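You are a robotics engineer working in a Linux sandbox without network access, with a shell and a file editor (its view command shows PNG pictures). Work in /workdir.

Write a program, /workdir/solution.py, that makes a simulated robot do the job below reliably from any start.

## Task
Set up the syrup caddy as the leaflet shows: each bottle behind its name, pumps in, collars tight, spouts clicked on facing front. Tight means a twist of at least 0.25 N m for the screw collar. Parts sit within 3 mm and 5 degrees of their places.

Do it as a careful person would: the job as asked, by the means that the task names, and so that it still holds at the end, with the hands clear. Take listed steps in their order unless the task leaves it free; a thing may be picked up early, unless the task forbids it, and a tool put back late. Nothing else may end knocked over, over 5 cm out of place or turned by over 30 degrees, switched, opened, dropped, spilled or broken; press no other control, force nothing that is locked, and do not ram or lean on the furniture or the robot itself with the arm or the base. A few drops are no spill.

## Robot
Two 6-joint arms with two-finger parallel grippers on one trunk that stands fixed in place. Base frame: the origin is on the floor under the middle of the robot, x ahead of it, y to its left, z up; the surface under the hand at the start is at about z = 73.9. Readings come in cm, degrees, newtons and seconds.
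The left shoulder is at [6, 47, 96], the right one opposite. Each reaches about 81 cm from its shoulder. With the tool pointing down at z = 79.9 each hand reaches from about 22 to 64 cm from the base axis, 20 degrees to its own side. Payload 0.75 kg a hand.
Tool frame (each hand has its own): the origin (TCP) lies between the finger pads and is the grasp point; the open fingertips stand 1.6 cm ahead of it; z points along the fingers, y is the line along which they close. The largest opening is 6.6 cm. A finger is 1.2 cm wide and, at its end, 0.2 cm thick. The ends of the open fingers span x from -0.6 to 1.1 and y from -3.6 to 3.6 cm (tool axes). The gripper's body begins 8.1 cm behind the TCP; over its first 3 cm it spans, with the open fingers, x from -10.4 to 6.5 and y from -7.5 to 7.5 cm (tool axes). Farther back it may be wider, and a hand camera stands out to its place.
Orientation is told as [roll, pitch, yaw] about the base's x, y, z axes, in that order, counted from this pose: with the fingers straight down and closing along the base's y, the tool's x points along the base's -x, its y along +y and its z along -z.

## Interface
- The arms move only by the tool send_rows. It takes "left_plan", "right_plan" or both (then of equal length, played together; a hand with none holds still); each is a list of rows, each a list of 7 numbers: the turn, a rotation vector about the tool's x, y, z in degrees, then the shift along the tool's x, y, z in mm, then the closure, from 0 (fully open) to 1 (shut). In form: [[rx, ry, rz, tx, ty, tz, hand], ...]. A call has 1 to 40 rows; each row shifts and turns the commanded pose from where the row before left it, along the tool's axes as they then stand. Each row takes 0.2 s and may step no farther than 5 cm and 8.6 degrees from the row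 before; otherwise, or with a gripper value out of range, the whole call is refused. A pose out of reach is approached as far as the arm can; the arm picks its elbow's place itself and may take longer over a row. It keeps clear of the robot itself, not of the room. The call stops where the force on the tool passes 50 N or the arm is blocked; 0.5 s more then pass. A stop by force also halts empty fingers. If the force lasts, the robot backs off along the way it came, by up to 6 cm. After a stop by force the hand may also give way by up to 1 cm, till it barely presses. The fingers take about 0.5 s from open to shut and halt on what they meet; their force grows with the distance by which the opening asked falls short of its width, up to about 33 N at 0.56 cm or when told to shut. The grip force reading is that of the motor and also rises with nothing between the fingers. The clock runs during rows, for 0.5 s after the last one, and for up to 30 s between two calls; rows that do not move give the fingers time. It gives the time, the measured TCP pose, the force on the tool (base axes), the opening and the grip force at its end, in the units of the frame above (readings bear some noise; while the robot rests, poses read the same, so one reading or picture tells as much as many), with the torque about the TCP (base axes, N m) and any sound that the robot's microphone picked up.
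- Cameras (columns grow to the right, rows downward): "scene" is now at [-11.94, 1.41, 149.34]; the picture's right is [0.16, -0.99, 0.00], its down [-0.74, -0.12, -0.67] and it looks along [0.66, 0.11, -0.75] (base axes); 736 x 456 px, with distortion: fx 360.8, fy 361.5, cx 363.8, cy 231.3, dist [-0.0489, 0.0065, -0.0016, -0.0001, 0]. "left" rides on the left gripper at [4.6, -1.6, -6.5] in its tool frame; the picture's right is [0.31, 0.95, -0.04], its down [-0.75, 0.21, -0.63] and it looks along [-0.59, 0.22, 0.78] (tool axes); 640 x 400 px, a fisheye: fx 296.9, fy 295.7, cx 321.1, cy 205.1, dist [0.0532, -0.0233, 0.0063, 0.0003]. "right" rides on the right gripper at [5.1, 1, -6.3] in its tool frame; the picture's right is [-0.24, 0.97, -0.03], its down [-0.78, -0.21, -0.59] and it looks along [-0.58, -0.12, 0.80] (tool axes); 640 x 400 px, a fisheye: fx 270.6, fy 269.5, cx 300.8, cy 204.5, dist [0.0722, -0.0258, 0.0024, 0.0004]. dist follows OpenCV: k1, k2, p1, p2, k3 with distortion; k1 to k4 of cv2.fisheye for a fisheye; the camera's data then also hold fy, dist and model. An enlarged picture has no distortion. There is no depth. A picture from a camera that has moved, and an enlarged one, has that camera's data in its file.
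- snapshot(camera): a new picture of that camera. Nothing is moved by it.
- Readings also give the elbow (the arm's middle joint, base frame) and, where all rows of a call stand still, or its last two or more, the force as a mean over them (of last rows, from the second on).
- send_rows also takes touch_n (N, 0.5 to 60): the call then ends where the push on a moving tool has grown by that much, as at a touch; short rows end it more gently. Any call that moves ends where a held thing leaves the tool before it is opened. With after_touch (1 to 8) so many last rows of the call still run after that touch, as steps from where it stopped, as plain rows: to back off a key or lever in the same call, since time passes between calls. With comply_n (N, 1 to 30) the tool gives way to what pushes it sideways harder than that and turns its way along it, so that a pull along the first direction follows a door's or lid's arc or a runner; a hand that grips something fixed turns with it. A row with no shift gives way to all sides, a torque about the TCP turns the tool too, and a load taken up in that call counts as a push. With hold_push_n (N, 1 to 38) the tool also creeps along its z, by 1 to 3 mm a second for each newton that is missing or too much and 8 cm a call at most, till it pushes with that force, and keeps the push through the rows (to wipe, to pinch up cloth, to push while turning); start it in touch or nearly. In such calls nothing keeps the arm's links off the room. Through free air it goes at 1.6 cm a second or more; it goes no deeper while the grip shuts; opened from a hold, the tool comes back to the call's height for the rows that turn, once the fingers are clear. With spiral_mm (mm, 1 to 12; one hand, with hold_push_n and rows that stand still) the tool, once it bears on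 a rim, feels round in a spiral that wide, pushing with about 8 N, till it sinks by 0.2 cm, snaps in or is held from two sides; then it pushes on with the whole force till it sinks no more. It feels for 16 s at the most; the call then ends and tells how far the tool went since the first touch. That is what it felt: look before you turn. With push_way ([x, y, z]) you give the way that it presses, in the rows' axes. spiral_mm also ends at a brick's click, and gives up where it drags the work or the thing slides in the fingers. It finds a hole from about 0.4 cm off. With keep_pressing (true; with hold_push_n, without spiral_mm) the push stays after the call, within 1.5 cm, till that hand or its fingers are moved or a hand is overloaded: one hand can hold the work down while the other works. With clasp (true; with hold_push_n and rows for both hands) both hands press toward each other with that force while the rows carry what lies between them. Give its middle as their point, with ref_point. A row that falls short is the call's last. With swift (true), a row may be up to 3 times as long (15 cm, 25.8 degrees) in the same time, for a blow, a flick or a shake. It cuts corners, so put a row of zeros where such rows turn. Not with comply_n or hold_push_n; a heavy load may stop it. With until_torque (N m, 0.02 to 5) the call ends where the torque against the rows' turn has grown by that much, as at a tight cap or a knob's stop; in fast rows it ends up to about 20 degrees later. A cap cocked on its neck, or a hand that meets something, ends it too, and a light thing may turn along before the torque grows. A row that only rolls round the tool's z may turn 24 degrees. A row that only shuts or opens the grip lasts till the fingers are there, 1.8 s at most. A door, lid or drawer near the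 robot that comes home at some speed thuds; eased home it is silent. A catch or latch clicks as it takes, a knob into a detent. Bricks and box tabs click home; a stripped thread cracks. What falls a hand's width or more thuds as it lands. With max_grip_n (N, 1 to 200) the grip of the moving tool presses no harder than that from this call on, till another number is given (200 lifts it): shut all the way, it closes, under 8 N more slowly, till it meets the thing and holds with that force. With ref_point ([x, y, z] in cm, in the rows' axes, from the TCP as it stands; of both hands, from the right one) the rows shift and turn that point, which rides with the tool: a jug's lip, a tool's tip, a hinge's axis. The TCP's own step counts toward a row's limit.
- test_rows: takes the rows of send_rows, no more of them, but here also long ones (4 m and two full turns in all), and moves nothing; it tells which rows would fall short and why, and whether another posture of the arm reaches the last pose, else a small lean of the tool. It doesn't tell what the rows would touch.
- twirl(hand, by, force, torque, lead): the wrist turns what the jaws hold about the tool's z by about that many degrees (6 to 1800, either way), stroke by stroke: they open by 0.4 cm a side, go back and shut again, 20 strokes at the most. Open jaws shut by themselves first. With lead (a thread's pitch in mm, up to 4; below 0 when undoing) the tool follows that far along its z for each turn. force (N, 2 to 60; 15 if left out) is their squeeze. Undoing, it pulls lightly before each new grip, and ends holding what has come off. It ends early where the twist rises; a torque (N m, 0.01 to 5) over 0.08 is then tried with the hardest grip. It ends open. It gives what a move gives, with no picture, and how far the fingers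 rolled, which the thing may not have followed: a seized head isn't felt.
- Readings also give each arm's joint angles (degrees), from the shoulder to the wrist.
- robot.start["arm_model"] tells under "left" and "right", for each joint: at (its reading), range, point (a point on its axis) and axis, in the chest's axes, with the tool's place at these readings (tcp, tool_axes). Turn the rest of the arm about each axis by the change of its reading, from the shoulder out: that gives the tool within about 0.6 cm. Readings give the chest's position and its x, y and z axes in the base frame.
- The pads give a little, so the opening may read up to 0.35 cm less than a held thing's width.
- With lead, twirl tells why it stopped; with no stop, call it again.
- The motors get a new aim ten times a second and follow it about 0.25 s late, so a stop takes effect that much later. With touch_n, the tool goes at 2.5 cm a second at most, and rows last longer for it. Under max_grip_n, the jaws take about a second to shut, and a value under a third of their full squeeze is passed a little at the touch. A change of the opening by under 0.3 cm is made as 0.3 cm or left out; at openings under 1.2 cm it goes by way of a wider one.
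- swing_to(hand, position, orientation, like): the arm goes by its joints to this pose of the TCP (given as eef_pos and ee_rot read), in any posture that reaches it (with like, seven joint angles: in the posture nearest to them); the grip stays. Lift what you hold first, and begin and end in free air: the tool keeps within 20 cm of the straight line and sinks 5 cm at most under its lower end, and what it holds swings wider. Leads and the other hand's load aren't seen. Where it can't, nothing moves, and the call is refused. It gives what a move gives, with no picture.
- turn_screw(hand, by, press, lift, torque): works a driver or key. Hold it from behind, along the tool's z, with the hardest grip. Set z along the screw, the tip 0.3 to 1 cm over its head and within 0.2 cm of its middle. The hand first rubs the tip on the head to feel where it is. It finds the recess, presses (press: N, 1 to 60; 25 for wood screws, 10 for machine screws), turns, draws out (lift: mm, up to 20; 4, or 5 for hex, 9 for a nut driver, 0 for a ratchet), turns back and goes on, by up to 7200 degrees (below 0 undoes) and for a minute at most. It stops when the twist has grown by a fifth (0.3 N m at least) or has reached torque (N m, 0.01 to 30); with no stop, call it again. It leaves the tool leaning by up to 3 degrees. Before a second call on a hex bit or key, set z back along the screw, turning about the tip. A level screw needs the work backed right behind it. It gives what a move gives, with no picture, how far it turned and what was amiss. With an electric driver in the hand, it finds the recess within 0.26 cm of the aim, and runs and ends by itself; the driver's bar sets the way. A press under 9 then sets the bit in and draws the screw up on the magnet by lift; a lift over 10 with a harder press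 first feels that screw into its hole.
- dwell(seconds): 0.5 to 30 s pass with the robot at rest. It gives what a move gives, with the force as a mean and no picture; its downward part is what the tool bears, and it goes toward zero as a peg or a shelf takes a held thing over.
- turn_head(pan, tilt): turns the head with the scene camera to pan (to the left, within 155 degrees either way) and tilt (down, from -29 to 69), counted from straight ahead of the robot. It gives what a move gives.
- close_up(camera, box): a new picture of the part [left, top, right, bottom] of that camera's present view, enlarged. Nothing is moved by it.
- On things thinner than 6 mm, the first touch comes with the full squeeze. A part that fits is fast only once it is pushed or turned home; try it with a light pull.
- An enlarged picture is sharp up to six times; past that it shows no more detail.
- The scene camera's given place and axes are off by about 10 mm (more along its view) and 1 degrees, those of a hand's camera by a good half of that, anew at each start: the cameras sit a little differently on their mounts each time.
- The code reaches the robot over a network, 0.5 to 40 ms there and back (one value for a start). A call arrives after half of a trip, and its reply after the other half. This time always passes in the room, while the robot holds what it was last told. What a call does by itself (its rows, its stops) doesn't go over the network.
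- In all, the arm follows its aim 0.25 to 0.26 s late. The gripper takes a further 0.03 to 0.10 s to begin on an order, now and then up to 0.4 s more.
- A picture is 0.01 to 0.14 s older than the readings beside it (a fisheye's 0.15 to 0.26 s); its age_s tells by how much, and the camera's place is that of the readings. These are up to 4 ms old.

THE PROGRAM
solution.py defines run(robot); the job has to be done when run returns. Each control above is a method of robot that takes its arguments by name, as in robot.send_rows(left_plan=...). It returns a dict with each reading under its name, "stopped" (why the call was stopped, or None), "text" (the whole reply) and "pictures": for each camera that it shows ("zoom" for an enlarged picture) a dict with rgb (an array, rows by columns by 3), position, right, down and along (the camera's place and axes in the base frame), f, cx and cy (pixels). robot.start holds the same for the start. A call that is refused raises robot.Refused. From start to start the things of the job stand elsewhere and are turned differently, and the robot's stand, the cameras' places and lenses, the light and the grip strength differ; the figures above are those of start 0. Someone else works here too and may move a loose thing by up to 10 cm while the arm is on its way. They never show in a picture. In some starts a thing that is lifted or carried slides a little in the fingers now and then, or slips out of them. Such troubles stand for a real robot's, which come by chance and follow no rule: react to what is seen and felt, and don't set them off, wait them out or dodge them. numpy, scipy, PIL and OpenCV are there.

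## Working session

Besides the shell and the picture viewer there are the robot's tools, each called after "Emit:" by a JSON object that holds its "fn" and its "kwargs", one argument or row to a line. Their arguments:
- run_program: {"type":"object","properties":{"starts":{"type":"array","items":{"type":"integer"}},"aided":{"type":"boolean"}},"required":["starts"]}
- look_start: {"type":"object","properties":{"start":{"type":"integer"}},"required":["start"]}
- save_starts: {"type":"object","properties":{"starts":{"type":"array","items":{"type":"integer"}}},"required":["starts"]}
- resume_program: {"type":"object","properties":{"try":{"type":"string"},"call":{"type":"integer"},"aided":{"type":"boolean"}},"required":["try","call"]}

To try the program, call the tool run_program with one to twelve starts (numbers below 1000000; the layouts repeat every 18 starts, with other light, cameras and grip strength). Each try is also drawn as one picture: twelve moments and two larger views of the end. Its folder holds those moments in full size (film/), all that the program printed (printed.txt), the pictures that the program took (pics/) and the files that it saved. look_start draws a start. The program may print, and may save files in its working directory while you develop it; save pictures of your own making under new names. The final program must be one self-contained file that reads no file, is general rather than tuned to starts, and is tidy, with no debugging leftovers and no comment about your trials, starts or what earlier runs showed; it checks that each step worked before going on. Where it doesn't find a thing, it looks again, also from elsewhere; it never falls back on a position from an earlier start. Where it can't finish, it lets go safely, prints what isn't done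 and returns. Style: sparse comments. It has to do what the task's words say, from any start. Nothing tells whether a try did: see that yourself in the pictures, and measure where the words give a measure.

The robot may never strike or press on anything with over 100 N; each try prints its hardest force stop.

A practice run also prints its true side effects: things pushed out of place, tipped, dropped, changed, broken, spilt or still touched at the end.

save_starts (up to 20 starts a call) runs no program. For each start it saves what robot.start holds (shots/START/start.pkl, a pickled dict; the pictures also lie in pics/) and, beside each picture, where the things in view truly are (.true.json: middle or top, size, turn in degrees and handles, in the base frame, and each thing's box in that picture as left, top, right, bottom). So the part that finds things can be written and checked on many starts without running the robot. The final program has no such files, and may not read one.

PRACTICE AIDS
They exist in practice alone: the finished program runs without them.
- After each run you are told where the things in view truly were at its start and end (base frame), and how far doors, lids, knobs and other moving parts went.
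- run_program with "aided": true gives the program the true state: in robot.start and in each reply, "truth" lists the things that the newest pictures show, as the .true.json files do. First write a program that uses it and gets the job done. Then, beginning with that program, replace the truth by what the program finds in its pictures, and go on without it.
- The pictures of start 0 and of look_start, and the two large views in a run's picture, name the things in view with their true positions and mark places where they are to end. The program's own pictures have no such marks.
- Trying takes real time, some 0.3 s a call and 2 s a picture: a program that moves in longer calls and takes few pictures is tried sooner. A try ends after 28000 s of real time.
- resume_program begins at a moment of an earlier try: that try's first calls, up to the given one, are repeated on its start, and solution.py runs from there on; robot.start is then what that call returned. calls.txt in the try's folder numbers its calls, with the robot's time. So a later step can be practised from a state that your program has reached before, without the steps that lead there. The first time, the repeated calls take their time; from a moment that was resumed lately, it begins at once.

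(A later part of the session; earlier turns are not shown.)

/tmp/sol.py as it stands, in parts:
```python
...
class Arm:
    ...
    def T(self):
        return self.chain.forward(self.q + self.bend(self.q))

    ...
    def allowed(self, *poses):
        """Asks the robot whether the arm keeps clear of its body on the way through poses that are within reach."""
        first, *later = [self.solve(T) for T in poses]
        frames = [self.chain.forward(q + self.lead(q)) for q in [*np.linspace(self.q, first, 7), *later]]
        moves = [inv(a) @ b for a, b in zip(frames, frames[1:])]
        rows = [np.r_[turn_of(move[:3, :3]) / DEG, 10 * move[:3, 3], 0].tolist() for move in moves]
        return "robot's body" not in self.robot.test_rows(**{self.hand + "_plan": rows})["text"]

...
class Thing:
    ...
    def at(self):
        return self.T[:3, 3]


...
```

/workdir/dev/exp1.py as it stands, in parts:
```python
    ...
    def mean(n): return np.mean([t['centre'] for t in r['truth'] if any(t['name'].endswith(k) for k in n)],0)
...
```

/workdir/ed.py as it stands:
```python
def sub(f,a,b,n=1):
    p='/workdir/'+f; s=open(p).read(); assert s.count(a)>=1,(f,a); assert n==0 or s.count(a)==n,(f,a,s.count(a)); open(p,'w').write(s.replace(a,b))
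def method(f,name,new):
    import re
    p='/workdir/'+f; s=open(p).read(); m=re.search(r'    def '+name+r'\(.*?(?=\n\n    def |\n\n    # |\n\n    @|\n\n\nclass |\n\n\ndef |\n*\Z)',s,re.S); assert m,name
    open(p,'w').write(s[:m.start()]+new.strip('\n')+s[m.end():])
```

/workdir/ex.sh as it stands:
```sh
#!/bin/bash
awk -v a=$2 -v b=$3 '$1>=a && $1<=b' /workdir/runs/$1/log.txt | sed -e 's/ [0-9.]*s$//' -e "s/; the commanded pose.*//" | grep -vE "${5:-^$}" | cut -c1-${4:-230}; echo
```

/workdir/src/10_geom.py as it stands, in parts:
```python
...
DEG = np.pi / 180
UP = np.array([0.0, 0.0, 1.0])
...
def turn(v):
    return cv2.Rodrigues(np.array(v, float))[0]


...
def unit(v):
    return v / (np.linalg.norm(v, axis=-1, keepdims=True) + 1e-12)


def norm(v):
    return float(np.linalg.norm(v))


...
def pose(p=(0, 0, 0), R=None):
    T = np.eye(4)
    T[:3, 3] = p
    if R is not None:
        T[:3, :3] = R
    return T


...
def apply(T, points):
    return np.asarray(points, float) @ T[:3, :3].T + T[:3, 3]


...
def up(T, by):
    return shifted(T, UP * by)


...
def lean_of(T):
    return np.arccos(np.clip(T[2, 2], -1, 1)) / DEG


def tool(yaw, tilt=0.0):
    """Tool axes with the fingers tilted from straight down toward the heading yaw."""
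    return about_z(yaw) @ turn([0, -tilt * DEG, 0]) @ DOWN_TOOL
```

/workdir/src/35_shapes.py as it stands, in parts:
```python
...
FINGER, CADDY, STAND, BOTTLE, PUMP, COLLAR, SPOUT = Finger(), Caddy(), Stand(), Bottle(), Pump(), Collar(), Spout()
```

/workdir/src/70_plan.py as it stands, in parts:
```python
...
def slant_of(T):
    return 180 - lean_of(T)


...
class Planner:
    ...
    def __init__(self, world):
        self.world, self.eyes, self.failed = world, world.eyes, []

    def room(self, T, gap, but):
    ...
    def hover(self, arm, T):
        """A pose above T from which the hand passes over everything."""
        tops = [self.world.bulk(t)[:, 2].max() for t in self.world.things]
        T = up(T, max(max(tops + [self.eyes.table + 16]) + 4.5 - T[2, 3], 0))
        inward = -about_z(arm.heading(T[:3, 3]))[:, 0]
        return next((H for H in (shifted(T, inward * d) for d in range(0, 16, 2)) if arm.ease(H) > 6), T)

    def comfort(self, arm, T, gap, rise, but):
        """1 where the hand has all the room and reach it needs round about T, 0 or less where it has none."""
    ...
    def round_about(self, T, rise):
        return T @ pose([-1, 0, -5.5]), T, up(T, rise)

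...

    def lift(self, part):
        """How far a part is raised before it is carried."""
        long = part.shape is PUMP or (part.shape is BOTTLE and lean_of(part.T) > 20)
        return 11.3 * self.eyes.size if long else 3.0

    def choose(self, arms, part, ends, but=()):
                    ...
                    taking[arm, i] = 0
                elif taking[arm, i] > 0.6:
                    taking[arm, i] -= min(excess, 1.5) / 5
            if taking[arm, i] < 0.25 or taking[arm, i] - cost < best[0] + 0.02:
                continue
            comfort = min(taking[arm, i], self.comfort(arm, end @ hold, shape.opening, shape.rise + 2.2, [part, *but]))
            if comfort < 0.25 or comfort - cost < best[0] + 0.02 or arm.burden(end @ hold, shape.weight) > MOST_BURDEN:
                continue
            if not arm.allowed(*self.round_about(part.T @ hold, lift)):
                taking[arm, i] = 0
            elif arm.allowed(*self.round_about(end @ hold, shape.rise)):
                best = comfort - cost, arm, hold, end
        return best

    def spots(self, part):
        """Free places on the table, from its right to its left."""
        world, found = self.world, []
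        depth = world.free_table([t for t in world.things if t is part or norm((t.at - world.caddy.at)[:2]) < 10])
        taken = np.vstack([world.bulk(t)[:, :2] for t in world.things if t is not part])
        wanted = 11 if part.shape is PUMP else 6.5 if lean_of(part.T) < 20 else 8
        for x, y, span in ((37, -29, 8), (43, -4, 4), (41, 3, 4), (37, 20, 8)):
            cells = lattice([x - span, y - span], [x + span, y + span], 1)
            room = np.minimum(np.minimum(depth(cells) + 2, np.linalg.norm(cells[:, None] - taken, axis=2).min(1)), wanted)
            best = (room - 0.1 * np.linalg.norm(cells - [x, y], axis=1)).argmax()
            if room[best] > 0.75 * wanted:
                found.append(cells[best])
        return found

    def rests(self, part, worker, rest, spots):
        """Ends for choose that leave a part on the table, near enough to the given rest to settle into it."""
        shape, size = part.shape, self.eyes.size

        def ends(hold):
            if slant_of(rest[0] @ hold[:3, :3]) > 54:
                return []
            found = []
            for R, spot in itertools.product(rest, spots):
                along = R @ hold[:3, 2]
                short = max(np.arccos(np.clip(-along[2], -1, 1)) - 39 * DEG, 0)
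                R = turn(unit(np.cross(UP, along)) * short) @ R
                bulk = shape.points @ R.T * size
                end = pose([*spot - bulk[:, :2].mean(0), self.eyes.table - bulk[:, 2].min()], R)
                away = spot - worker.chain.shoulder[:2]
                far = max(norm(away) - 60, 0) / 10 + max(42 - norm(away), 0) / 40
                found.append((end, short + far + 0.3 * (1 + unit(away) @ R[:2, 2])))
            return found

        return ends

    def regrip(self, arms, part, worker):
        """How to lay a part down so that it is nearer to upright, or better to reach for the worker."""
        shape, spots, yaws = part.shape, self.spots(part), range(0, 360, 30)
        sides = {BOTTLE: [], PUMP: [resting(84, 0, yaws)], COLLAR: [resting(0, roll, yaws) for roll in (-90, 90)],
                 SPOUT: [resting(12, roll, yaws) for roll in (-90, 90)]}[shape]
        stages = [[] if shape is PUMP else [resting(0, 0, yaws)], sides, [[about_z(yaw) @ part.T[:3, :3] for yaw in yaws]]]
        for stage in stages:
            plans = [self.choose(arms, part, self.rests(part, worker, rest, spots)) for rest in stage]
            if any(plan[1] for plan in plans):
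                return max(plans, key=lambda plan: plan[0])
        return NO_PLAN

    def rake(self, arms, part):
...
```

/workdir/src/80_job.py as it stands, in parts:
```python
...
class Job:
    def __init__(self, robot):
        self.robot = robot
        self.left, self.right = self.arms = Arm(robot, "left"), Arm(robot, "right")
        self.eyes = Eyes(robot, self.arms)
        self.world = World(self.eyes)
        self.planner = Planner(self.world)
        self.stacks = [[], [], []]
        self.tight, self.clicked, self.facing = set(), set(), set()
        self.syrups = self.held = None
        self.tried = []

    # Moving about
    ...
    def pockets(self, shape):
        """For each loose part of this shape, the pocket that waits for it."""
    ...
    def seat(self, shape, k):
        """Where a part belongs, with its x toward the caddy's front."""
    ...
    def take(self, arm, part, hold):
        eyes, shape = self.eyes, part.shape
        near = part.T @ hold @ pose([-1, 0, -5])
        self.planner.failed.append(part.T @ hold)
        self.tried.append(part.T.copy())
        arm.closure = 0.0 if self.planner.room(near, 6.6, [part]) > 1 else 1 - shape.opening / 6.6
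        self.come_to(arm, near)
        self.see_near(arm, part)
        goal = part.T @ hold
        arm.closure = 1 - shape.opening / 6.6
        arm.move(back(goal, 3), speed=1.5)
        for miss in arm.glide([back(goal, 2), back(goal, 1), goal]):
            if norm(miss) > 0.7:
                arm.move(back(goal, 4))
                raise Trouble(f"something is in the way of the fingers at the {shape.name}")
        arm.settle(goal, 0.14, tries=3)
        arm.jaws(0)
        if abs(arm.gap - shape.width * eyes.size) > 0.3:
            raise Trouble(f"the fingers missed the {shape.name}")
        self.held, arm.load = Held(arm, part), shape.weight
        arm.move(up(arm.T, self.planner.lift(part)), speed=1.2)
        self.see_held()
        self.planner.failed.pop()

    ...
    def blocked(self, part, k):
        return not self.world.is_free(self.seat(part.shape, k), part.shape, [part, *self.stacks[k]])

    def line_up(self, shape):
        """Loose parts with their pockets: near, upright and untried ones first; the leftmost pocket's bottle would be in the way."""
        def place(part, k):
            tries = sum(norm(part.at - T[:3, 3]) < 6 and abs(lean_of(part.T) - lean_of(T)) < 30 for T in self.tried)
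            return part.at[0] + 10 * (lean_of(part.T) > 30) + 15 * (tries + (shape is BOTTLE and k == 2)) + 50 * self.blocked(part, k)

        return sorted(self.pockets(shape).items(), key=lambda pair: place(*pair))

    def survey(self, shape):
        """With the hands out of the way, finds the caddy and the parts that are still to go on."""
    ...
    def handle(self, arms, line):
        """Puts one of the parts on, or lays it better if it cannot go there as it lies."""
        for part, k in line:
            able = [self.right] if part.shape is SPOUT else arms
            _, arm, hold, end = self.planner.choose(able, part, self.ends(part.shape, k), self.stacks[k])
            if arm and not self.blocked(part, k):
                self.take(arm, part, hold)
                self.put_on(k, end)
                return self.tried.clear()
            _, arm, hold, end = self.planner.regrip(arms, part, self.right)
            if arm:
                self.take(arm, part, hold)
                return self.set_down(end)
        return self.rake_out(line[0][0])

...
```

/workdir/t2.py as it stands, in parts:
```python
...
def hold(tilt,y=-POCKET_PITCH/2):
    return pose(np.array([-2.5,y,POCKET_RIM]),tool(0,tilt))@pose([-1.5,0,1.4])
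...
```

```bash
cd /workdir && for s in 245 318; do echo == $s; grep -E "choose [-0-9]+\.|confirm bottle True|PRINT add" runs/049_start$s/log.txt | sed -e 's/| true.*//' | cut -c1-130 | awk '$1>160' | head -24; done; ls runs/049_start245 | head -50 | tr '\n' ' '; sed -n '/^def checkpoint/,/^def /p;/^def restore/,/^[a-z]/p' dev/hooks.py; sed -n '/^class Bottle/,/^class /p' src/35_shapes.py | head -24; sed -n '/^def resting/,/^$/p' src/35_shapes.py
```

```text
== 245
187 choose 0.69 left slant 35.0 pick 34.72 place 35.0 burden 6.86 10.41 [43. -4. 74.47] yaw -60.0 lean 0.0 1.8s
220 confirm bottle True [43.16 -4.12 74.41] yaw 30.0 lean 0.2 
225 choose 0.69 right slant 25.0 pick 24.83 place 25.0 burden 9.54 5.93 [30.7 -15.83 75.49] yaw -1.1 lean 0.0 1.6s
241 PRINT add_part: the held thing left the tool
254 confirm bottle True [45.33 -13.17 76.64] yaw -171.5 lean 68.5 
259 choose 1.0 left slant 25.0 pick 25.49 place 25.0 burden 8.02 10.14 [30.86 -7.49 75.49] yaw -1.1 lean 0.0 0.1s
272 PRINT add_part: the left arm was stopped: stopped in row 23 (left hand): the held thing left the tool; the commanded pose is n
317 choose 1.0 left slant 25.0 pick 25.33 place 25.0 burden 9.15 10.14 [30.86 -7.49 75.49] yaw -1.1 lean 0.0 0.1s
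359 choose 0.17 right slant 72.0 pick 14.6 place 14.6 burden 7.76 9.9 [48.1 -0.72 76.9 ] yaw -141.4 lean 68.4 1.0s
391 confirm bottle True [48.92 -0.21 76.9 ] yaw -141.6 lean 88.4 
402 choose 0.38 right slant 90.0 pick 29.96 place 29.96 burden 9.96 9.84 [48.43 -0.5 77.09] yaw -141.6 lean 88.4 0.6s
435 confirm bottle True [48.61 -0.45 77.04] yaw -142.4 lean 89.1 
439 choose 1.0 left slant 25.0 pick 24.97 place 25.0 burden 9.39 8.57 [31.01 0.86 75.49] yaw -1.1 lean 0.0 0.1s
477 choose 0.38 right slant 90.0 pick 29.91 place 29.91 burden 9.85 9.81 [48.5 -0.59 77.09] yaw -142.8 lean 88.8 0.6s
508 confirm bottle True [48.72 -0.67 77.03] yaw -143.6 lean 89.0 
514 choose 0.38 right slant 90.0 pick 29.8 place 29.8 burden 9.81 9.78 [48.55 -0.67 77.09] yaw -143.6 lean 89.0 0.6s
546 confirm bottle True [48.62 -0.57 77.01] yaw -144.1 lean 88.8 
552 choose 0.38 right slant 90.0 pick 29.85 place 29.85 burden 9.81 9.78 [48.58 -0.7 77.09] yaw -144.1 lean 88.8 0.5s
583 confirm bottle True [48.92 -0.91 77.02] yaw -143.3 lean 89.0 
589 choose 0.38 right slant 90.0 pick 29.84 place 29.84 burden 9.81 9.79 [48.53 -0.64 77.09] yaw -143.3 lean 89.0 0.6s
620 confirm bottle True [48.69 -0.69 77.14] yaw -144.4 lean 89.7 
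624 choose 0.39 right slant 90.0 pick 29.85 place 29.85 burden 9.76 9.74 [48.6 -0.73 77.09] yaw -144.4 lean 89.7 0.5s
647 PRINT add_part: no bottle has come onto its seat
655 confirm bottle True [48.72 -0.68 77.02] yaw -144.7 lean 88.8 
== 318
167 PRINT add_part: the held thing left the tool
182 confirm bottle True [31.94 7.66 76.79] yaw -179.8 lean 88.0 
225 choose 0.56 left slant 90.0 pick 2.06 place 2.06 burden 8.19 10.54 [48. 2.98 77.13] yaw -179.8 lean 88.0 1.6s
258 confirm bottle True [48. 2.72 77.11] yaw 177.0 lean 88.7 
264 choose -0.68 left slant 12.0 pick 11.82 place 12.0 burden 9.83 7.07 [37. 20. 74.8] yaw 30.0 lean 0.0 37.2s
299 confirm bottle True [36.98 19.94 75.04] yaw 30.3 lean 0.7 
305 choose -0.69 left slant 0.0 pick 0.72 place 0.0 burden 7.65 7.68 [37. 20. 74.8] yaw 30.0 lean 0.0 50.5s
340 confirm bottle True [37.18 19.7 75.1 ] yaw 28.9 lean 1.1 
346 choose -0.69 left slant 0.0 pick 1.05 place 0.0 burden 7.69 7.68 [37. 20. 74.8] yaw 30.0 lean 0.0 49.5s
381 confirm bottle True [36.96 19.88 75.04] yaw 31.6 lean 0.8 
387 choose -0.74 left slant 52.0 pick 38.67 place 39.0 burden 9.13 9.68 [42.71 4.09 75.44] yaw -90.0 lean 13.0 0.4s
391 PRINT add_part: the left arm was stopped: out of reach
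402 choose 1.0 left slant 25.0 pick 25.22 place 25.0 burden 8.36 9.01 [30.48 -0.2 75.71] yaw 0.3 lean 0.0 0.1s
440 choose -0.69 left slant 0.0 pick 1.09 place 0.0 burden 7.67 7.68 [37. 20. 74.8] yaw 30.0 lean 0.0 51.4s
473 confirm bottle True [37.24 19.88 74.99] yaw 29.7 lean 0.8 
478 choose -0.69 left slant 0.0 pick 0.83 place 0.0 burden 7.7 7.68 [37. 20. 74.8] yaw 30.0 lean 0.0 50.7s
511 confirm bottle True [36.97 20.02 75. ] yaw 32.1 lean 0.4 
518 choose 0.19 left slant 90.0 pick 15.35 place 15.35 burden 9.83 7.76 [31.72 17.19 77.12] yaw -122.8 lean 88.0 0.7s
557 confirm bottle True [31.46 16.07 77.05] yaw -132.8 lean 88.4 
588 choose 0.34 right slant 72.0 pick 16.37 place 16.37 burden 10.63 9.22 [46.38 -0.32 77.13] yaw -132.8 lean 88.4 1.5s
621 confirm bottle True [46.41 -0.28 77.09] yaw -133.2 lean 88.5 
626 choose 0.26 left slant 0.0 pick 0.99 place 0.0 burden 7.65 10.19 [41. 7. 74.8] yaw 30.0 lean 0.0 11.9s
649 PRINT add_part: no bottle has come onto its seat
658 confirm bottle True [41.27 6.92 74.8 ] yaw 30.3 lean 0.2 
bench.pkl calls.txt ck_s1026.pkl ck_s1067.pkl ck_s1108.pkl ck_s1148.pkl ck_s1189.pkl ck_s1220.pkl ck_s1257.pkl ck_s1297.pkl ck_s1334.pkl ck_s1373.pkl ck_s175.pkl ck_s213.pkl ck_s246.pkl ck_s277.pkl ck_s349.pkl ck_s385.pkl ck_s429.pkl ck_s469.pkl ck_s503.pkl ck_s541.pkl ck_s578.pkl ck_s615.pkl ck_s650.pkl ck_s687.pkl ck_s725.pkl ck_s764.pkl ck_s801.pkl ck_s839.pkl ck_s876.pkl ck_s913.pkl ck_s951.pkl ck_s988.pkl film film.png fits.pkl log.txt pics printed.txt solution.py def checkpoint(job,name):
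    open(f'ck_{name}.pkl','wb').write(dumps((job,PX.n,PX.last['time_s'] if 'time_s' in PX.last else None,PX.start0)))
    log('CHECKPOINT',name)
def restore(run,name):
def restore(run,name):
    class U(pickle.Unpickler):
        def persistent_load(s,k): return named()[k]
    st=os.getcwd().split('_start')[-1].split('_')[0]
    job,PX.n,t,PX.start0=U(open(glob.glob(f'/workdir/runs/{run}_start{st}/ck_{name}.pkl')[0],'rb')).load(); PX.start=PX.start0
    return job
def run(robot):
class Bottle(Part):
    name, tone, core, reach = "bottle", LIGHT, UP * 10.75, 2
    width, opening, slant, most_slant, seat, rise, weight = 2.35, 4.5, 25, 45, 0.0, 4.4, 0.3
    turns = range(0, 360, 90)
    upright, fallen, tumbled = resting(0, yaws=range(0, 90, 15)), [resting(90)], any_way(105, range(0, 90, 18))
    solids = [Hull([[i * x, j * y, z] for i in (-1, 1) for j in (-1, 1) for x, y in ((2.5, 2.15), (2.15, 2.5))
                    for z in (0.2, 8.9)]), Drum(1.2, 8, NECK_TOP)]
    points = np.vstack([lattice([-2.45, -2.45, 0], [2.45, 2.45, 9], 2), hoops((1.35, NECK_TOP))])

    def edges(self, eye):
        rows = [rim(1.35, NECK_TOP, 1, eye, 24, LIGHT), ring(0.85, NECK_TOP, 24, DARK),
                rod([0, 0, 10.4], [0, 0, 11.3], 1.33, eye, 3, LIGHT, 0.5), ring(1.25, 10.03, 24, LIGHT, 0.7, 1, eye)]
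        for R in map(about_z, self.turns):
            x, y, z = eye @ R
            face = []
            if x > 2.5 + 0.2 * norm(eye):
                face.append(upright_frame(2.5, -2.12, 2.12, 4.66, 7.47, (5, 8), LIGHT))
            if (x > 2.5) != (z < 0):
                face.append(line([2.44, -2.2, 0.08], [2.44, 2.2, 0.08], 6, weight=0.5))
            if (x > 2.5) != (z > 9.1):
                face.append(line([2.44, -2.2, 9.1], [2.44, 2.2, 9.1], 7))
            if (x > 2.5) != (y > 2.5):
                corner = rod([2.15, 2.15, 0.3], [2.15, 2.15, 8.8], 0.35, eye @ R, 12)
                face.append(corner[corner[:, 6] + corner[:, 7] > 0])
def resting(pitch, roll=0, yaws=range(0, 360, 15)):
    return [about_z(yaw) @ turn([0, pitch * DEG, 0]) @ turn([roll * DEG, 0, 0]) for yaw in yaws]
```

```bash
cd /workdir && ./ex.sh 049_start318 387 392 420 "calibrate|see look"; grep -E "^ *(388|389|390|391)\b" runs/049_start318/calls.txt | cut -c1-300; ./ex.sh 049_start318 735 880 200 "calibrate|see look|refresh|CHECKPOINT|seated|settle|route|scan|syrup|choose -inf|ADD_PART|TAKE|SET_DOWN" | head -36
```

```text
387 choose -0.74 left slant 52.0 pick 38.67 place 39.0 burden 9.13 9.68 [42.71 4.09 75.44] yaw -90.0 lean 13.0
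387 TAKE
390 send_rows {'left hand out of reach, approached as far as the arm can': "row 8 (row 8: the arm would meet the robot's body; short by 0.4 cm and 0.0 degrees)"}
391 PRINT add_part: the left arm was stopped: out of reach

388 646.4 s send_rows
389 647.1 s swing_to
390 649.3 s send_rows
391 650.0 s swing_to
737 choose 0.69 right slant 90.0 pick 1.6 place 1.6 burden 10.07 10.03 [46.49 -0.42 77.12] yaw -134.2 lean 88.4
741 see see_near bottle 1 [741] sc 0.60 seen 1.00 x [0.06 -0.07 0. ] [0.4 0.2 0.3] [46.6 -0.24 77.09] yaw -134.4 lean 88.5 | true [43.4 -4.5 74.7] yaw -44 tilt 90
745 glide [[-18 -5 5] [24 21 -18] [-15 -14 14]]
747 jaws 0 2.34
749 see see_held bottle 1 [749] sc 0.67 seen 0.62 x [-0.19 0.02 0.15] [0.1 -1.7 0.1] [46.63 -0.2 87.6 ] yaw -134.5 lean 90.0 | true [43.3 -4.5 85.2] yaw -45 tilt 90
751 see see_held bottle 1 [751] sc 0.64 seen 0.58 x [-0. -0. 0.] [-0. 0. -0.] [46.47 -0.52 80.84] yaw -134.3 lean 88.3 | true [43.2 -4.8 78.4] yaw -45 tilt 88
758 glide [[-1 -4 -17] [-3 -7 -1] [3 4 7] [-1 3 10] [-7 -12 -18] [-3 -5 16]]
758 lower True [-0.03 -0.05 0.08] [-0.7 -1.9 -2.6]
760 jaws 4.5 4.52
768 confirm bottle True [46.46 -0.47 77.05] yaw -135.1 lean 88.3 | true [43.3 -4.7 74.7] yaw -45 tilt 90 768
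772 choose 0.69 right slant 90.0 pick 1.73 place 1.73 burden 10.03 10.03 [46.54 -0.48 77.12] yaw -135.1 lean 88.3
776 see see_near bottle 1 [776] sc 0.59 seen 1.00 x [0.13 -0. -0.01] [0.6 0. 0.3] [46.56 -0.44 77.1 ] yaw -135.3 lean 88.7 | true [43.3 -4.7 74.7] yaw -45 tilt 90
780 glide [[9 4 0] [-12 -17 6] [14 8 10]]
782 jaws 0 4.09
782 PRINT add_part: the fingers missed the bottle
784 jaws 5.69 5.68
794 choose 0.44 right slant 90.0 pick 1.53 place 1.53 burden 10.02 10.03 [46.56 -0.5 77.12] yaw -135.5 lean 88.5
798 see see_near bottle 1 [798] sc 0.58 seen 1.00 x [0.19 -0. -0.17] [0.7 -1.7 0.6] [46.61 -0.43 77.2 ] yaw -134.2 lean 90.2 | true [43.2 -4.7 74.7] yaw -45 tilt 90
802 glide [[5 -4 -2] [-14 6 -19] [16 -4 23]]
804 jaws 0 2.34
806 see see_held bottle 1 [806] sc 0.63 seen 0.62 x [-0.44 -0.03 -0.05] [-2. 3.6 -1.6] [46.6 0.08 86.91] yaw -134.2 lean 86.1 | true [43.5 -4.3 84.5] yaw -44 tilt 86
808 see see_held bottle 1 [808] sc 0.65 seen 0.62 x [-0.02 -0. 0.02] [-0.5 0.3 0. ] [46.63 -0.53 80.76] yaw -135.9 lean 88.1 | true [43.3 -4.7 78.3] yaw -46 tilt 88
815 glide [[11 -12 -21] [-12 3 13] [-5 5 6] [-6 5 -11] [9 -3 -8] [17 7 24]]
815 lower True [0.2 0.06 0.21] [0.7 0.4 -2. ]
817 jaws 4.5 4.52
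825 confirm bottle True [46.73 -0.49 77.07] yaw -136.4 lean 88.5 | true [43.4 -4.6 74.7] yaw -46 tilt 90 825
829 choose 0.44 right slant 90.0 pick 1.55 place 1.55 burden 10.05 10.03 [46.62 -0.56 77.11] yaw -136.4 lean 88.5
833 see see_near bottle 1 [833] sc 0.60 seen 1.00 x [0.2 0.07 0.01] [0.5 0. 0.2] [46.9 -0.39 77.15] yaw -136.6 lean 88.8 | true [43.4 -4.6 74.7] yaw -46 tilt 90
837 glide [[4 9 -7] [8 13 20] [-23 -26 -2]]
840 jaws 0 2.34
842 see see_held bottle 1 [842] sc 0.66 seen 0.60 x [-0.24 0.02 0.18] [0.1 -1.4 -0.5] [47.13 -0.04 87.77] yaw -136.0 lean 90.2 | true [43.7 -4.3 85.3] yaw -46 tilt 90
844 see see_held bottle 1 [844] sc 0.65 seen 0.57 x [-0.01 0. 0. ] [-0.1 0. -0. ] [46.54 -0.45 80.89] yaw -136.4 lean 88.3 | true [43.1 -4.6 78.5] yaw -47 tilt 88
851 glide [[-9 -5 -28] [9 12 17] [-7 -3 -12] [4 7 9] [-10 -9 10] [8 16 18]]
851 lower True [0.08 0.16 0.11] [-0.7 0.2 -1.6]
853 jaws 4.5 4.52
861 confirm bottle True [46.71 -0.4 77.06] yaw -138.4 lean 88.6 | true [43.3 -4.4 74.7] yaw -48 tilt 90 861
```

```bash
cd /workdir && cat > t.py <<'EOF'
from ed import *
sub('src/80_job.py','''        self.tried = []
''','')
sub('src/80_job.py','self.tried.append(part.T.copy())','self.planner.tried.append(part.T.copy())')
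sub('src/80_job.py','return self.tried.clear()','return self.planner.tried.clear()')
method('src/80_job.py','line_up','''
    def line_up(self, shape):
        """Loose parts with their pockets: near, upright and untried ones first; the leftmost pocket's bottle would be in the way."""
        def place(part, k):
            waits = self.planner.tries(part.T) + (shape is BOTTLE and k == 2) + 3 * self.blocked(part, k)
            return part.at[0] + 10 * (lean_of(part.T) > 30) + 15 * waits

        return sorted(self.pockets(shape).items(), key=lambda pair: place(*pair))
''')
sub('src/70_plan.py','''        self.world, self.eyes, self.failed = world, world.eyes, []
''','''        self.world, self.eyes = world, world.eyes
        self.failed, self.tried = [], []
''')
sub('src/70_plan.py','''    def lift(self, part):
''','''    def tries(self, T, *more):
        """How often a part has been taken from about this pose since one last went onto its seat."""
        return sum(norm((T - P)[:3, 3]) < 6 and abs(lean_of(T) - lean_of(P)) < 30 for P in [*self.tried, *more])

    def lift(self, part):
''')
sub('src/70_plan.py','''            if not arm.allowed(*self.round_about(part.T @ hold, lift)):
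''','''            way = self.round_about(part.T @ hold, lift)
            if not arm.allowed(self.hover(arm, way[0]), *way):
''')
sub('src/70_plan.py','''        """Free places on the table, from its right to its left."""
        world, found = self.world, []
''','''        """Free places on the table, from its right to its left; the leftmost serves only to stand a part up."""
        world, found, upright = self.world, [], lean_of(part.T) < 20
''')
sub('src/70_plan.py','''6.5 if lean_of(part.T) < 20 else 8
        for x, y, span in ((37, -29, 8), (43, -4, 4), (41, 3, 4), (37, 20, 8)):''','''6.5 if upright else 8
        for x, y, span in ((37, -29, 8), (43, -4, 4), (41, 3, 4), (37, 20, 8))[:3 if upright else 4]:''')
method('src/70_plan.py','rests','''
    def rests(self, part, worker, rest, spots):
        """Ends for choose that leave a part on the table, near enough to the given rest to settle into it."""
        shape, size = part.shape, self.eyes.size

        def on_table(R, spot):
            bulk = shape.points @ R.T * size
            return pose([*spot - bulk[:, :2].mean(0), self.eyes.table - bulk[:, 2].min()], R)

        def toil(arm, T, spot):
            away = spot - arm.chain.shoulder[:2]
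            cost = max(norm(away) - 60, 0) / 10 + max(42 - norm(away), 0) / 40 + 0.3 * (1 + unit(away) @ T[:2, 2])
            if 60 < lean_of(T) < 120:
                R = tool(np.arctan2(-T[1, 2], -T[0, 2]) / DEG, 39)
                raising = pose(apply(T, shape.core * size) - R @ shape.pad, R)
                cost += 0.8 * (1 - np.clip(self.comfort(arm, raising, shape.opening, 3, [part]), 0, 1))
            return cost + 0.4 * self.tries(T, part.T)

        places = []
        for R, spot in itertools.product(rest, spots):
            takers = self.eyes.arms if shape is BOTTLE and R[2, 2] < 0.5 else [worker]
            places.append((R, spot, min(toil(arm, on_table(R, spot), spot) for arm in takers)))

        def ends(hold):
            found = []
            for R, spot, cost in places if slant_of(rest[0] @ hold[:3, :3]) <= 54 else []:
                along = R @ hold[:3, 2]
                short = max(np.arccos(np.clip(-along[2], -1, 1)) - 39 * DEG, 0)
                found.append((on_table(turn(unit(np.cross(UP, along)) * short) @ R, spot), short + cost))
            return found

        return ends
''')
EOF
python t.py; sed -n '/^def lean_of/,/^$/p;/^def yaw_of/,/^$/p' src/10_geom.py; sed -n '1,40p' dev/bench.py | cut -c1-200; sed -n '/^def named/,/^def checkpoint/p' dev/hooks.py; sed -n '/    def seek/,/^$/p' src/60_world.py
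```

```text
def yaw_of(T):
    return np.arctan2(T[1, 0] - T[0, 1], T[0, 0] + T[1, 1]) / DEG

def lean_of(T):
    return np.arccos(np.clip(T[2, 2], -1, 1)) / DEG

# replays recorded fits offline
exec(open('/workdir/dev/load.py').read())
exec(open('/workdir/dev/hooks.py').read()); Eyes.measure=_measure; Eyes.locate=_locate; print=_print
import functools
@functools.lru_cache(None)
def files(run):
    calls=[int(l.split()[0]) for l in open(f'/workdir/runs/{run}/calls.txt') if 'snapshot' in l or 'close_up' in l]
    fs=sorted([f for f in glob.glob(f'/workdir/runs/{run}/pics/*.png') if not f.split('/')[-1].startswith('000')],key=lambda f:int(f.split('/')[-1].split('_')[0]))
    return dict(zip(calls[::-1],fs[::-1]))
def load_view(run,n):
    f=files(run)[n]; pic=json.load(open(f[:-3]+'json')); pic['rgb']=cv2.imread(f)[...,::-1]; return View(pic)
def records(runs,caller,name):
    for d in sorted(sum([glob.glob(f'/workdir/runs/{r}_start*') for r in runs],[])):
        run=d.split('/')[-1]
        for b in pickle.load(open(d+'/bench.pkl','rb')):
            c,size,ths,shots,a,k,truth=loads(b)
            if c==caller and ths[0].shape.name==name:
                for s in shots: s.view=load_view(run,s.n)
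                e=Eyes(None,None); e.size=size
                yield run,e,ths,shots,list(a),k,truth
def draw(e,ths,shot,fit,screens=(),k=1.0,tag=''):
    v=shot.view; im=cv2.resize(v.rgb[...,::-1].astype(np.uint8),None,fx=k,fy=k,interpolation=cv2.INTER_AREA)
    S=[(v,t.shape,shot.back@fit.move@t.T@scaled(e.size),1) for t in ths]+[(v,FINGER,shot.back@F,0) for F in shot.fingers]+[(v,t.shape,shot.back@t.T@scaled(e.size),0) for t in screens if t not in ths]
    pts=[]
    for o in outlines(S,5):
        off,good=o.match(np.zeros(len(o.uv)),1.0); pts.append(o.uv*k)
        for (x,y),g in zip(o.uv,good): cv2.circle(im,(int(((x+.5)*k-.5)*16),int(((y+.5)*k-.5)*16)),16,(0,255,255) if g>.2 else (255,0,255),-1,cv2.LINE_AA,4)
    return im,np.vstack(pts)
def named():
    g={k:v for k,v in globals().items() if isinstance(v,Shape) or (isinstance(v,type) and v.__module__==Shape.__module__)}; g['PX']=PX; return g
View.__getstate__=lambda v:{k:x for k,x in v.__dict__.items() if k not in('rgb','smooth','fields','usable')}
def dumps(x):
    import io
    ids={id(v):k for k,v in named().items()}
    class P(pickle.Pickler):
        def persistent_id(s,o): return ids.get(id(o))
    f=io.BytesIO(); P(f).dump(x); return f.getvalue()
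def loads(b):
    import io
    N=named()
    class U(pickle.Unpickler):
        def persistent_load(s,k): return N[k]
    return U(io.BytesIO(b)).load()
def checkpoint(job,name):
    def seek(self, shape):
        """Looks, round where it was lost, for a part that has come to rest on or against other things."""
        eyes, fits, spread = self.eyes, [], [shape.reach, shape.reach, 1, 0.15, 0.15, 0.15]
        place = np.r_[self.last_seen.get(shape, self.caddy.at)[:2], eyes.table + 4]
        wide = eyes.scene(place, 30)
        patches = self.patches(wide, shape, [self.stand, self.caddy])
        for uv in sorted(patches, key=lambda uv: norm(uv - wide.pixel(place)))[:10]:
            guesses = [self.propped(shape, self.laid(shape, R, wide, uv), wide) for R in shape.tumbled]
            fits.append(eyes.measure([Thing(shape, guesses[0])], [wide], spread, {0: shape.reach, 1: shape.reach},
                                     self.things, guesses=guesses, keep=8))
            if fits[-1].worth > 0.65:
                break
        for fit in sorted((f for f in fits if f.seen > 0.4), key=lambda f: -f.worth):
            thing = Thing(shape, fit.T)
            fit = eyes.measure([thing], [eyes.scene(self.bulk(thing).mean(0), 14)], spread, None, self.things)
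            thing.T = fit.T
            if fit.score > 0.48 and self.is_free(fit.T, shape):
                return self.things.append(thing)
```

```bash
cd /workdir && sed -n 1,150p src/60_world.py; ./ex.sh 049_start244 206 420 200 "calibrate|see look|refresh|CHECKPOINT|seated|settle|route|syrup|choose -inf|ADD_PART|TAKE|SET_DOWN|glide|jaws|see_held|put_on|PUT_ON|lower" | uniq -f1 -w 30 | head -50
```

```text
@functools.lru_cache(maxsize=None)
def hand_points(gap):
    """Points that fill the gripper, in the tool's frame, and the room that each of them should have."""
    layers = [(1.6, -0.1, 0.9, 0, 0.25), (0.8, -0.4, 1.0, 0.1, 0.6), (0, -0.7, 1.2, 0.15, 0.9),
              (-1.1, -1.1, 1.4, 0.25, 1.4), (-2.3, -2.1, 1.8, 0.4, 3.3), (-4, -2.1, 1.9, 0.5, 3.5), (-6, -2.8, 1.9, 0.7, 3.5)]
    finger = np.vstack([lattice([x0, gap / 2 + y0, z], [x1, gap / 2 + y1, z], 1.2) for z, x0, x1, y0, y1 in layers])
    points = np.vstack([finger, finger * [1, -1, 1], lattice([-2.5, -7.5, -11], [2, 7.5, -8.1], 2.3),
                        lattice([4, -3, -9], [6.7, 3, -5.2], 2), lattice([-10.8, -2.6, -12], [-4.5, 2.6, -8.1], 2.2),
                        hoops((4.5, -14), (4.5, -18), (5, -23))])
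    return points, np.clip(0.3 + 0.18 * (1.6 - points[:, 2]), 0.3, 1.8)


class World:
    """Knows where the things on the table are, and finds them in the scene camera's pictures."""

    def __init__(self, eyes):
        self.eyes, self.things, self.last_seen = eyes, [], {}
        self.caddy = self.stand = None

    def core(self, thing):
        return apply(thing.T, thing.shape.core * self.eyes.size)

    def bulk(self, thing):
        return apply(thing.T, thing.shape.points * self.eyes.size)

    def forget(self, thing):
        self.things.remove(thing)
        self.last_seen[thing.shape] = self.core(thing)

    def toned(self, shot, colour, tone):
        """Where a colour, judged against the table's, is black (DARK), white (LIGHT), table or wood (TINT), or no table."""
        pixels = shot.view.smooth[::6, ::6].reshape(-1, 3)
        table = np.median(pixels[np.argsort(pixels[:, 0] - pixels[:, 2])[:len(pixels) // 4]], 0)
        red, green, blue = np.moveaxis((colour + 5) / (table + 5), -1, 0)
        warmth = np.log(red / blue)
        if tone == DARK:
            return (red < 0.9) & (blue < 0.6) & (red - blue < 0.3)
        if tone == LIGHT:
            return (red > 1.25) & (green > 0.9) & (warmth > 0.15) & (warmth < 0.85)
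        if tone == TINT:
            return (warmth < 0.2) | (warmth > 0.85)
        return (warmth > 0.18) | (green > 1.3 * blue)

    def distances(self, points, but=()):
        """How far each point lies from the nearest thing or the table."""
        size = self.eyes.size
        least = points[:, 2] - self.eyes.table
        for thing in self.things:
            local = apply(inv(thing.T), points) / size
            near = np.abs(local).max(1) < np.abs(thing.shape.points).max() + 4
            if thing not in but and near.any():
                found = [solid.distance(local[near]) * size for solid in thing.shape.solids]
                least[near] = np.min(found + [least[near]], 0)
        return least

    def is_free(self, T, shape, but=()):
        """Whether no other part is known where the core of this one would be."""
        return self.distances(self.core(Thing(shape, T))[None], [self.caddy, self.stand, *but])[0] > 0.3

    def free_table(self, without):
        """A function that tells how far points lie inside the bare table, with some things thought away."""
        shot, table = self.eyes.scene(), self.eyes.table
        cells = lattice([20, -50, table], [70, 50, table], 0.5)
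        bare = ~self.toned(shot, shot.colour(cells), ANY)
        for thing in without:
            local = inv(thing.T @ scaled(self.eyes.size))
            bare |= hidden(thing.shape.solids, apply(local, shot.T[:3, 3]), apply(local, cells), 0.8)
        bare = cv2.medianBlur(bare.reshape(101, 201).astype(np.uint8), 3)
        depth = 0.5 * (cv2.distanceTransform(bare, cv2.DIST_L2, 5) - cv2.distanceTransform(1 - bare, cv2.DIST_L2, 5))
        return lambda points: depth[tuple(np.rint(np.clip((points[:, :2] - [20, -50]) * 2, 0, [100, 200])).astype(int).T)]

    def floor(self, shape, at):
        """The height of what a thing would rest on at this place."""
        size = self.eyes.size
        if self.stand and np.abs(apply(inv(self.stand.T), at)[:2] / [10, 11]).max() < size:
            return self.stand.at[2] + TRAY_FLOOR * size
        return self.eyes.table + (0.4 if shape is BOTTLE else 0)

    def laid(self, shape, R, shot, uv):
        """The pose of a thing that rests with these axes and whose core shows at uv."""
        size = self.eyes.size
        core = R @ shape.core * size
        if shape is PUMP and R[2, 2] > 0.9:
            level = self.stand.at[2] + RACK_TOP * size + core[2]
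        else:
            height = core[2] - (shape.points @ R[2]).min() * size
            level = self.floor(shape, shot.on_level(uv, self.eyes.table + height)) + height
        return pose(shot.on_level(uv, level) - core, R)

    def propped(self, shape, T, shot, but=()):
        """The pose T, drawn toward the camera till the thing lies clear of the others."""
        thing = Thing(shape, T)
        shifts = np.outer(np.arange(0, 18, 0.6), unit(shot.T[:3, 3] - self.core(thing)))
        gaps = self.distances((self.bulk(thing) + shifts[:, None]).reshape(-1, 3), but).reshape(len(shifts), -1).min(1)
        return shifted(T, shifts[np.argmax(gaps > -0.5)])

    def patches(self, shot, shape, but):
        """The middles of patches of the shape's tone that no known thing accounts for."""
        view, size, eye = shot.view, self.eyes.size, shot.T[:3, 3]
        mask = cv2.medianBlur(self.toned(shot, view.smooth, shape.tone).astype(np.uint8), 5) * view.usable
        depth = cv2.distanceTransform(mask, cv2.DIST_L2, 5)
        per_cm = view.f[0] / apply(shot.back, shot.on_level(np.array([view.w, view.h]) / 2, self.eyes.table))[2]
        found = []
        while depth.max() > per_cm * {ANY: 2, DARK: 0.45, LIGHT: 0.3}[shape.tone]:
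            v, u = np.unravel_index(depth.argmax(), depth.shape)
            radius, at = depth[v, u] / per_cm, shot.on_level(np.array([u, v]), self.eyes.table + 1.3)
            cv2.circle(depth, (int(u), int(v)), int(per_cm * max(1.3 * radius, shape.reach)), 0, -1)
            backs = [(t, inv(t.T @ scaled(size))) for t in self.things if t not in but]
            known = any(hidden(t.shape.solids, apply(B, eye), apply(B, [at]), 0.1)[0] for t, B in backs)
            if not known and 19 < at[0] < 88 and abs(at[1]) < 62 and (shape.tone == ANY or radius < 3):
                found.append(np.array([u, v], float))
        return found

    def identify(self, shape, rests, shot, uv, blur):
        """The best fit of the shape, in one of the ways to rest, to what shows at uv."""
        high, lean = (0.4, 0.12) if isinstance(shape, Part) else (4, 0.02)
        spread, fits = [shape.reach, shape.reach, high, lean, lean, 0.15], []
        for rest in rests:
            guesses = [self.laid(shape, R, shot, uv) for R in rest]
            if isinstance(shape, Part) and norm((guesses[0][:3, 3] - self.caddy.at)[:2]) < 14:
                guesses = [self.propped(shape, T, shot, [t for t in self.things if t is not self.caddy]) for T in guesses]
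            fits.append(self.eyes.measure([Thing(shape, guesses[0])], [shot], spread,
                                          {0: 1.2 * shape.reach, 1: 1.2 * shape.reach, 5: 0.11},
                                          self.things, guesses=guesses, blur=blur, keep=2))
        return max(fits, key=lambda fit: fit.worth)

    def scan(self, shape, count, rests, wide, closer):
        """Takes in up to count new things of a shape that a picture shows; closer gives a picture of a point."""
        fits = [self.identify(shape, rests, wide, uv, 2 + 0.3 * shape.reach) for uv in self.patches(wide, shape, [self.stand])]
        found = []
        for fit in sorted((f for f in fits if f.score > shape.sure and f.seen > 0.45), key=lambda f: -f.worth):
            thing = Thing(shape, fit.T)
            core = self.core(thing)
            taken = any(norm(self.core(t) - core) < 2.2 for t in self.things if t is not self.stand)
            ground = self.toned(wide, wide.colour(core + hoops((2.8, 0), (3.4, 0))), TINT)
            printed = shape.tone == DARK and core[0] > 55 and ground.mean() < 0.45
            if len(found) < count and not taken and not printed and self.confirm(thing, closer(core)):
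                self.things.append(thing)
                found.append(thing)
        return found

    def confirm(self, thing, shot):
        """A black part has to fit better than the other kind, in every way that these rest."""
        shape, uv = thing.shape, shot.pixel(self.core(thing))
        if shape.tone == DARK:
            fits = {kind: self.identify(kind, [kind.upright] + kind.fallen, shot, uv, 4) for kind in (COLLAR, SPOUT)}
        else:
            fits = {shape: self.identify(shape, [[thing.T[:3, :3]]], shot, uv, 4)}
        thing.T = fits[shape].T
        return fits[shape].score >= max(shape.sure, *(fit.score for fit in fits.values()))
206 PRINT now [([53.2, 30.3, 80.3], 0), ([53.5, 22.5, 80.3], 0), ([37.8, -13.4, 79.0], 53)]
206 PRINT add_part: the held thing left the tool
217 scan bottle 0 of 1 rests 1 pic 217
223 see seek bottle 1 [223] sc 0.35 seen 0.99 x [2.38 0.97 -0.63] [-8. -3. -3.6] [32.88 -16.76 81.36] yaw 50.8 lean 108.4 | true [37.8 -13.4 73.5] yaw -158 tilt 53
224 see seek bottle 1 [224] sc 0.48 seen 1.00 x [0.04 -0. -0.08] [0.5 0.1 -0.9] [40.33 -13.34 75.55] yaw -163.9 lean 44.6 | true [37.8 -13.4 73.5] yaw -158 tilt 53
224 seek bottle 14
229 choose 0.56 right slant 25.0 pick 19.95 place 25.0 burden 7.2 8.33 [29.9 -15.09 74.66] yaw -89.1 lean 0.0
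233 see see_near bottle 1 [233] sc 0.37 seen 1.00 x [0.03 -0.27 -0.2 ] [-1. -1. 1.9] [40.45 -13.51 75.45] yaw -161.6 lean 45.4 | true [37.8 -13.4 73.5] yaw -158 tilt 53
233 PRINT add_part: the bottle is not where it was seen
240 scan bottle 0 of 1 rests 1 pic 240
246 see seek bottle 1 [246] sc 0.62 seen 1.00 x [-0.71 -0.47 -0.3 ] [-4.7 -0.6 4. ] [40.39 -13.3 75.51] yaw -163.5 lean 44.7 | true [37.8 -13.4 73.5] yaw -158 tilt 53
247 see seek bottle 1 [247] sc 0.48 seen 1.00 x [-0.04 0.02 0.04] [-0.1 0.1 -0.4] [40.34 -13.34 75.54] yaw -163.9 lean 44.6 | true [37.8 -13.4 73.5] yaw -158 tilt 53
247 seek bottle 14
252 choose 0.99 left slant 25.0 pick 24.91 place 25.0 burden 8.92 10.22 [29.78 -7.21 74.66] yaw 0.9 lean 0.0
256 see see_near bottle 1 [256] sc 0.71 seen 0.95 x [-0.14 0.08 0.14] [0.1 -0.3 1. ] [53.04 22.64 74.41] yaw 10.9 lean 0.1 | true [53.5 22.5 74.5] yaw 100 tilt 0
289 choose 0.4 right slant 25.0 pick 23.3 place 25.0 burden 6.7 8.58 [29.9 -15.09 74.66] yaw -89.1 lean 0.0
293 see see_near bottle 1 [293] sc 0.35 seen 1.00 x [0.25 -0.42 -0.19] [0.7 1.2 2.4] [40.37 -13.33 75.21] yaw -161.3 lean 43.6 | true [37.8 -13.4 73.5] yaw -158 tilt 53
293 PRINT add_part: the bottle is not where it was seen
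301 scan bottle 0 of 1 rests 1 pic 301
305 confirm bottle False [29. -13.9 81.25] yaw 91.2 lean 91.0 | true [30.2 -7.2 74.7] yaw 90 tilt 0 305
305 scan bottle 0 of 1 rests 1 pic 304
308 see seek bottle 1 [308] sc 0.60 seen 1.00 x [-0.55 -0.64 -0.36] [-4.7 -0.6 4. ] [40.43 -13.31 75.46] yaw -163.4 lean 44.8 | true [37.8 -13.4 73.5] yaw -158 tilt 53
309 see seek bottle 1 [309] sc 0.47 seen 1.00 x [-0.11 0.04 0.13] [-2.4 -0.3 2.3] [40.31 -13.29 75.56] yaw -160.2 lean 44.6 | true [37.8 -13.4 73.5] yaw -158 tilt 53
310 see seek bottle 1 [310] sc 0.31 seen 0.96 x [-0.47 -0.01 0.81] [0.1 0.8 0.3] [26.75 7.03 82.45] yaw -50.4 lean 90.1 | true [30.2 -7.2 74.7] yaw 90 tilt 0
311 see seek bottle 1 [311] sc 0.32 seen 0.96 x [-0.64 -0.02 1.09] [-0.2 0.9 0.1] [26.79 7.01 82.4 ] yaw -50.6 lean 89.8 | true [30.2 -7.2 74.7] yaw 90 tilt 0
312 see seek bottle 1 [312] sc 0.31 seen 0.97 x [-0.34 -0.03 0.59] [-0.1 0.7 0.1] [26.75 7.02 82.45] yaw -50.5 lean 90.0 | true [30.2 -7.2 74.7] yaw 90 tilt 0
313 see seek bottle 1 [313] sc 0.32 seen 1.00 x [0.17 -0.06 -0.31] [0.3 1.3 -0.5] [33.46 -14.21 83.9 ] yaw -156.9 lean 115.2 | true [37.8 -13.4 73.5] yaw -158 tilt 53
314 see seek bottle 1 [314] sc 0.33 seen 1.00 x [-0.06 -0.08 -0.09] [0.3 1. -0.6] [30.62 -13.62 83.59] yaw 68.3 lean 116.4 | true [30.2 -7.2 74.7] yaw 90 tilt 0
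315 see seek bottle 1 [315] sc 0.27 seen 0.95 x [0.12 0.17 -0.19] [1.9 0.3 1.3] [32.72 -16.54 81.67] yaw 44.4 lean 114.0 | true [37.8 -13.4 73.5] yaw -158 tilt 53
316 see seek bottle 1 [316] sc 0.33 seen 1.00 x [-0.1 -0.03 -0.03] [0. -3.8 0.3] [28.64 0.31 79.45] yaw 178.8 lean 30.5 | true [30.2 -7.2 74.7] yaw 90 tilt 0
317 see seek bottle 1 [317] sc 0.24 seen 1.00 x [0.11 -0.05 -0.26] [-0.6 1. -0.2] [23.7 -14.13 85.7 ] yaw 35.1 lean 93.8 | true [30.2 -7.2 74.7] yaw 90 tilt 0
318 see seek bottle 1 [318] sc 0.24 seen 1.00 x [0.34 0.01 -0.25] [1.9 1.4 -5.3] [26.64 1.43 77.72] yaw -154.7 lean 33.1 | true [30.2 -7.2 74.7] yaw 90 tilt 0
318 seek bottle 13
321 choose 1.0 left slant 25.0 pick 25.13 place 25.0 burden 8.19 8.66 [29.66 0.67 74.66] yaw 0.9 lean 0.0
325 see see_near bottle 1 [325] sc 0.73 seen 0.98 x [-0.08 0.2 0.1 ] [0.5 -0.2 0.6] [52.64 30.62 74.46] yaw 27.9 lean 0.2 | true [53.2 30.3 74.5] yaw 28 tilt 0
357 confirm bottle False [27.24 1. 78.33] yaw 1.3 lean 2.8 | true [30.1 0.6 74.7] yaw 2 tilt 0 357
357 scan bottle 0 of 1 rests 1 pic 356
359 confirm bottle False [29.45 -13.89 81.29] yaw 86.9 lean 91.6 | true [30.2 -7.2 74.7] yaw 90 tilt 0 359
359 scan bottle 0 of 1 rests 1 pic 358
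361 confirm bottle False [25.57 0.43 78.83] yaw -2.9 lean 6.0 | true [30.1 0.6 74.7] yaw 2 tilt 0 361
361 scan bottle 0 of 1 rests 1 pic 360
363 confirm bottle False [27.56 0.9 78.72] yaw 2.1 lean 3.3 | true [30.1 0.6 74.7] yaw 2 tilt 0 363
363 scan bottle 0 of 1 rests 1 pic 362
364 confirm bottle False [29.24 -13.88 81.3 ] yaw 95.6 lean 90.4 | true [30.2 -7.2 74.7] yaw 90 tilt 0 364
365 confirm bottle False [28.51 -13.89 81.25] yaw 91.1 lean 91.6 | true [30.2 -7.2 74.7] yaw 90 tilt 0 365
365 scan bottle 0 of 1 rests 1 pic 362
368 confirm bottle False [28.3 -7.01 77.63] yaw 87.8 lean 3.2 | true [30.2 -7.2 74.7] yaw 90 tilt 0 368
368 scan bottle 0 of 1 rests 1 pic 367
369 see seek bottle 1 [369] sc 0.46 seen 1.00 x [0.28 -1.79 0.16] [-0.2 1.7 -1.4] [26.41 1.22 82.5 ] yaw -127.3 lean 28.3 | true [30.1 0.6 74.7] yaw 2 tilt 0
370 see seek bottle 1 [370] sc 0.43 seen 0.97 x [-0.06 -0.03 -0.05] [0. 3.1 -0.5] [27.21 -13.85 83.24] yaw 148.0 lean 91.4 | true [30.2 -7.2 74.7] yaw 90 tilt 0
```

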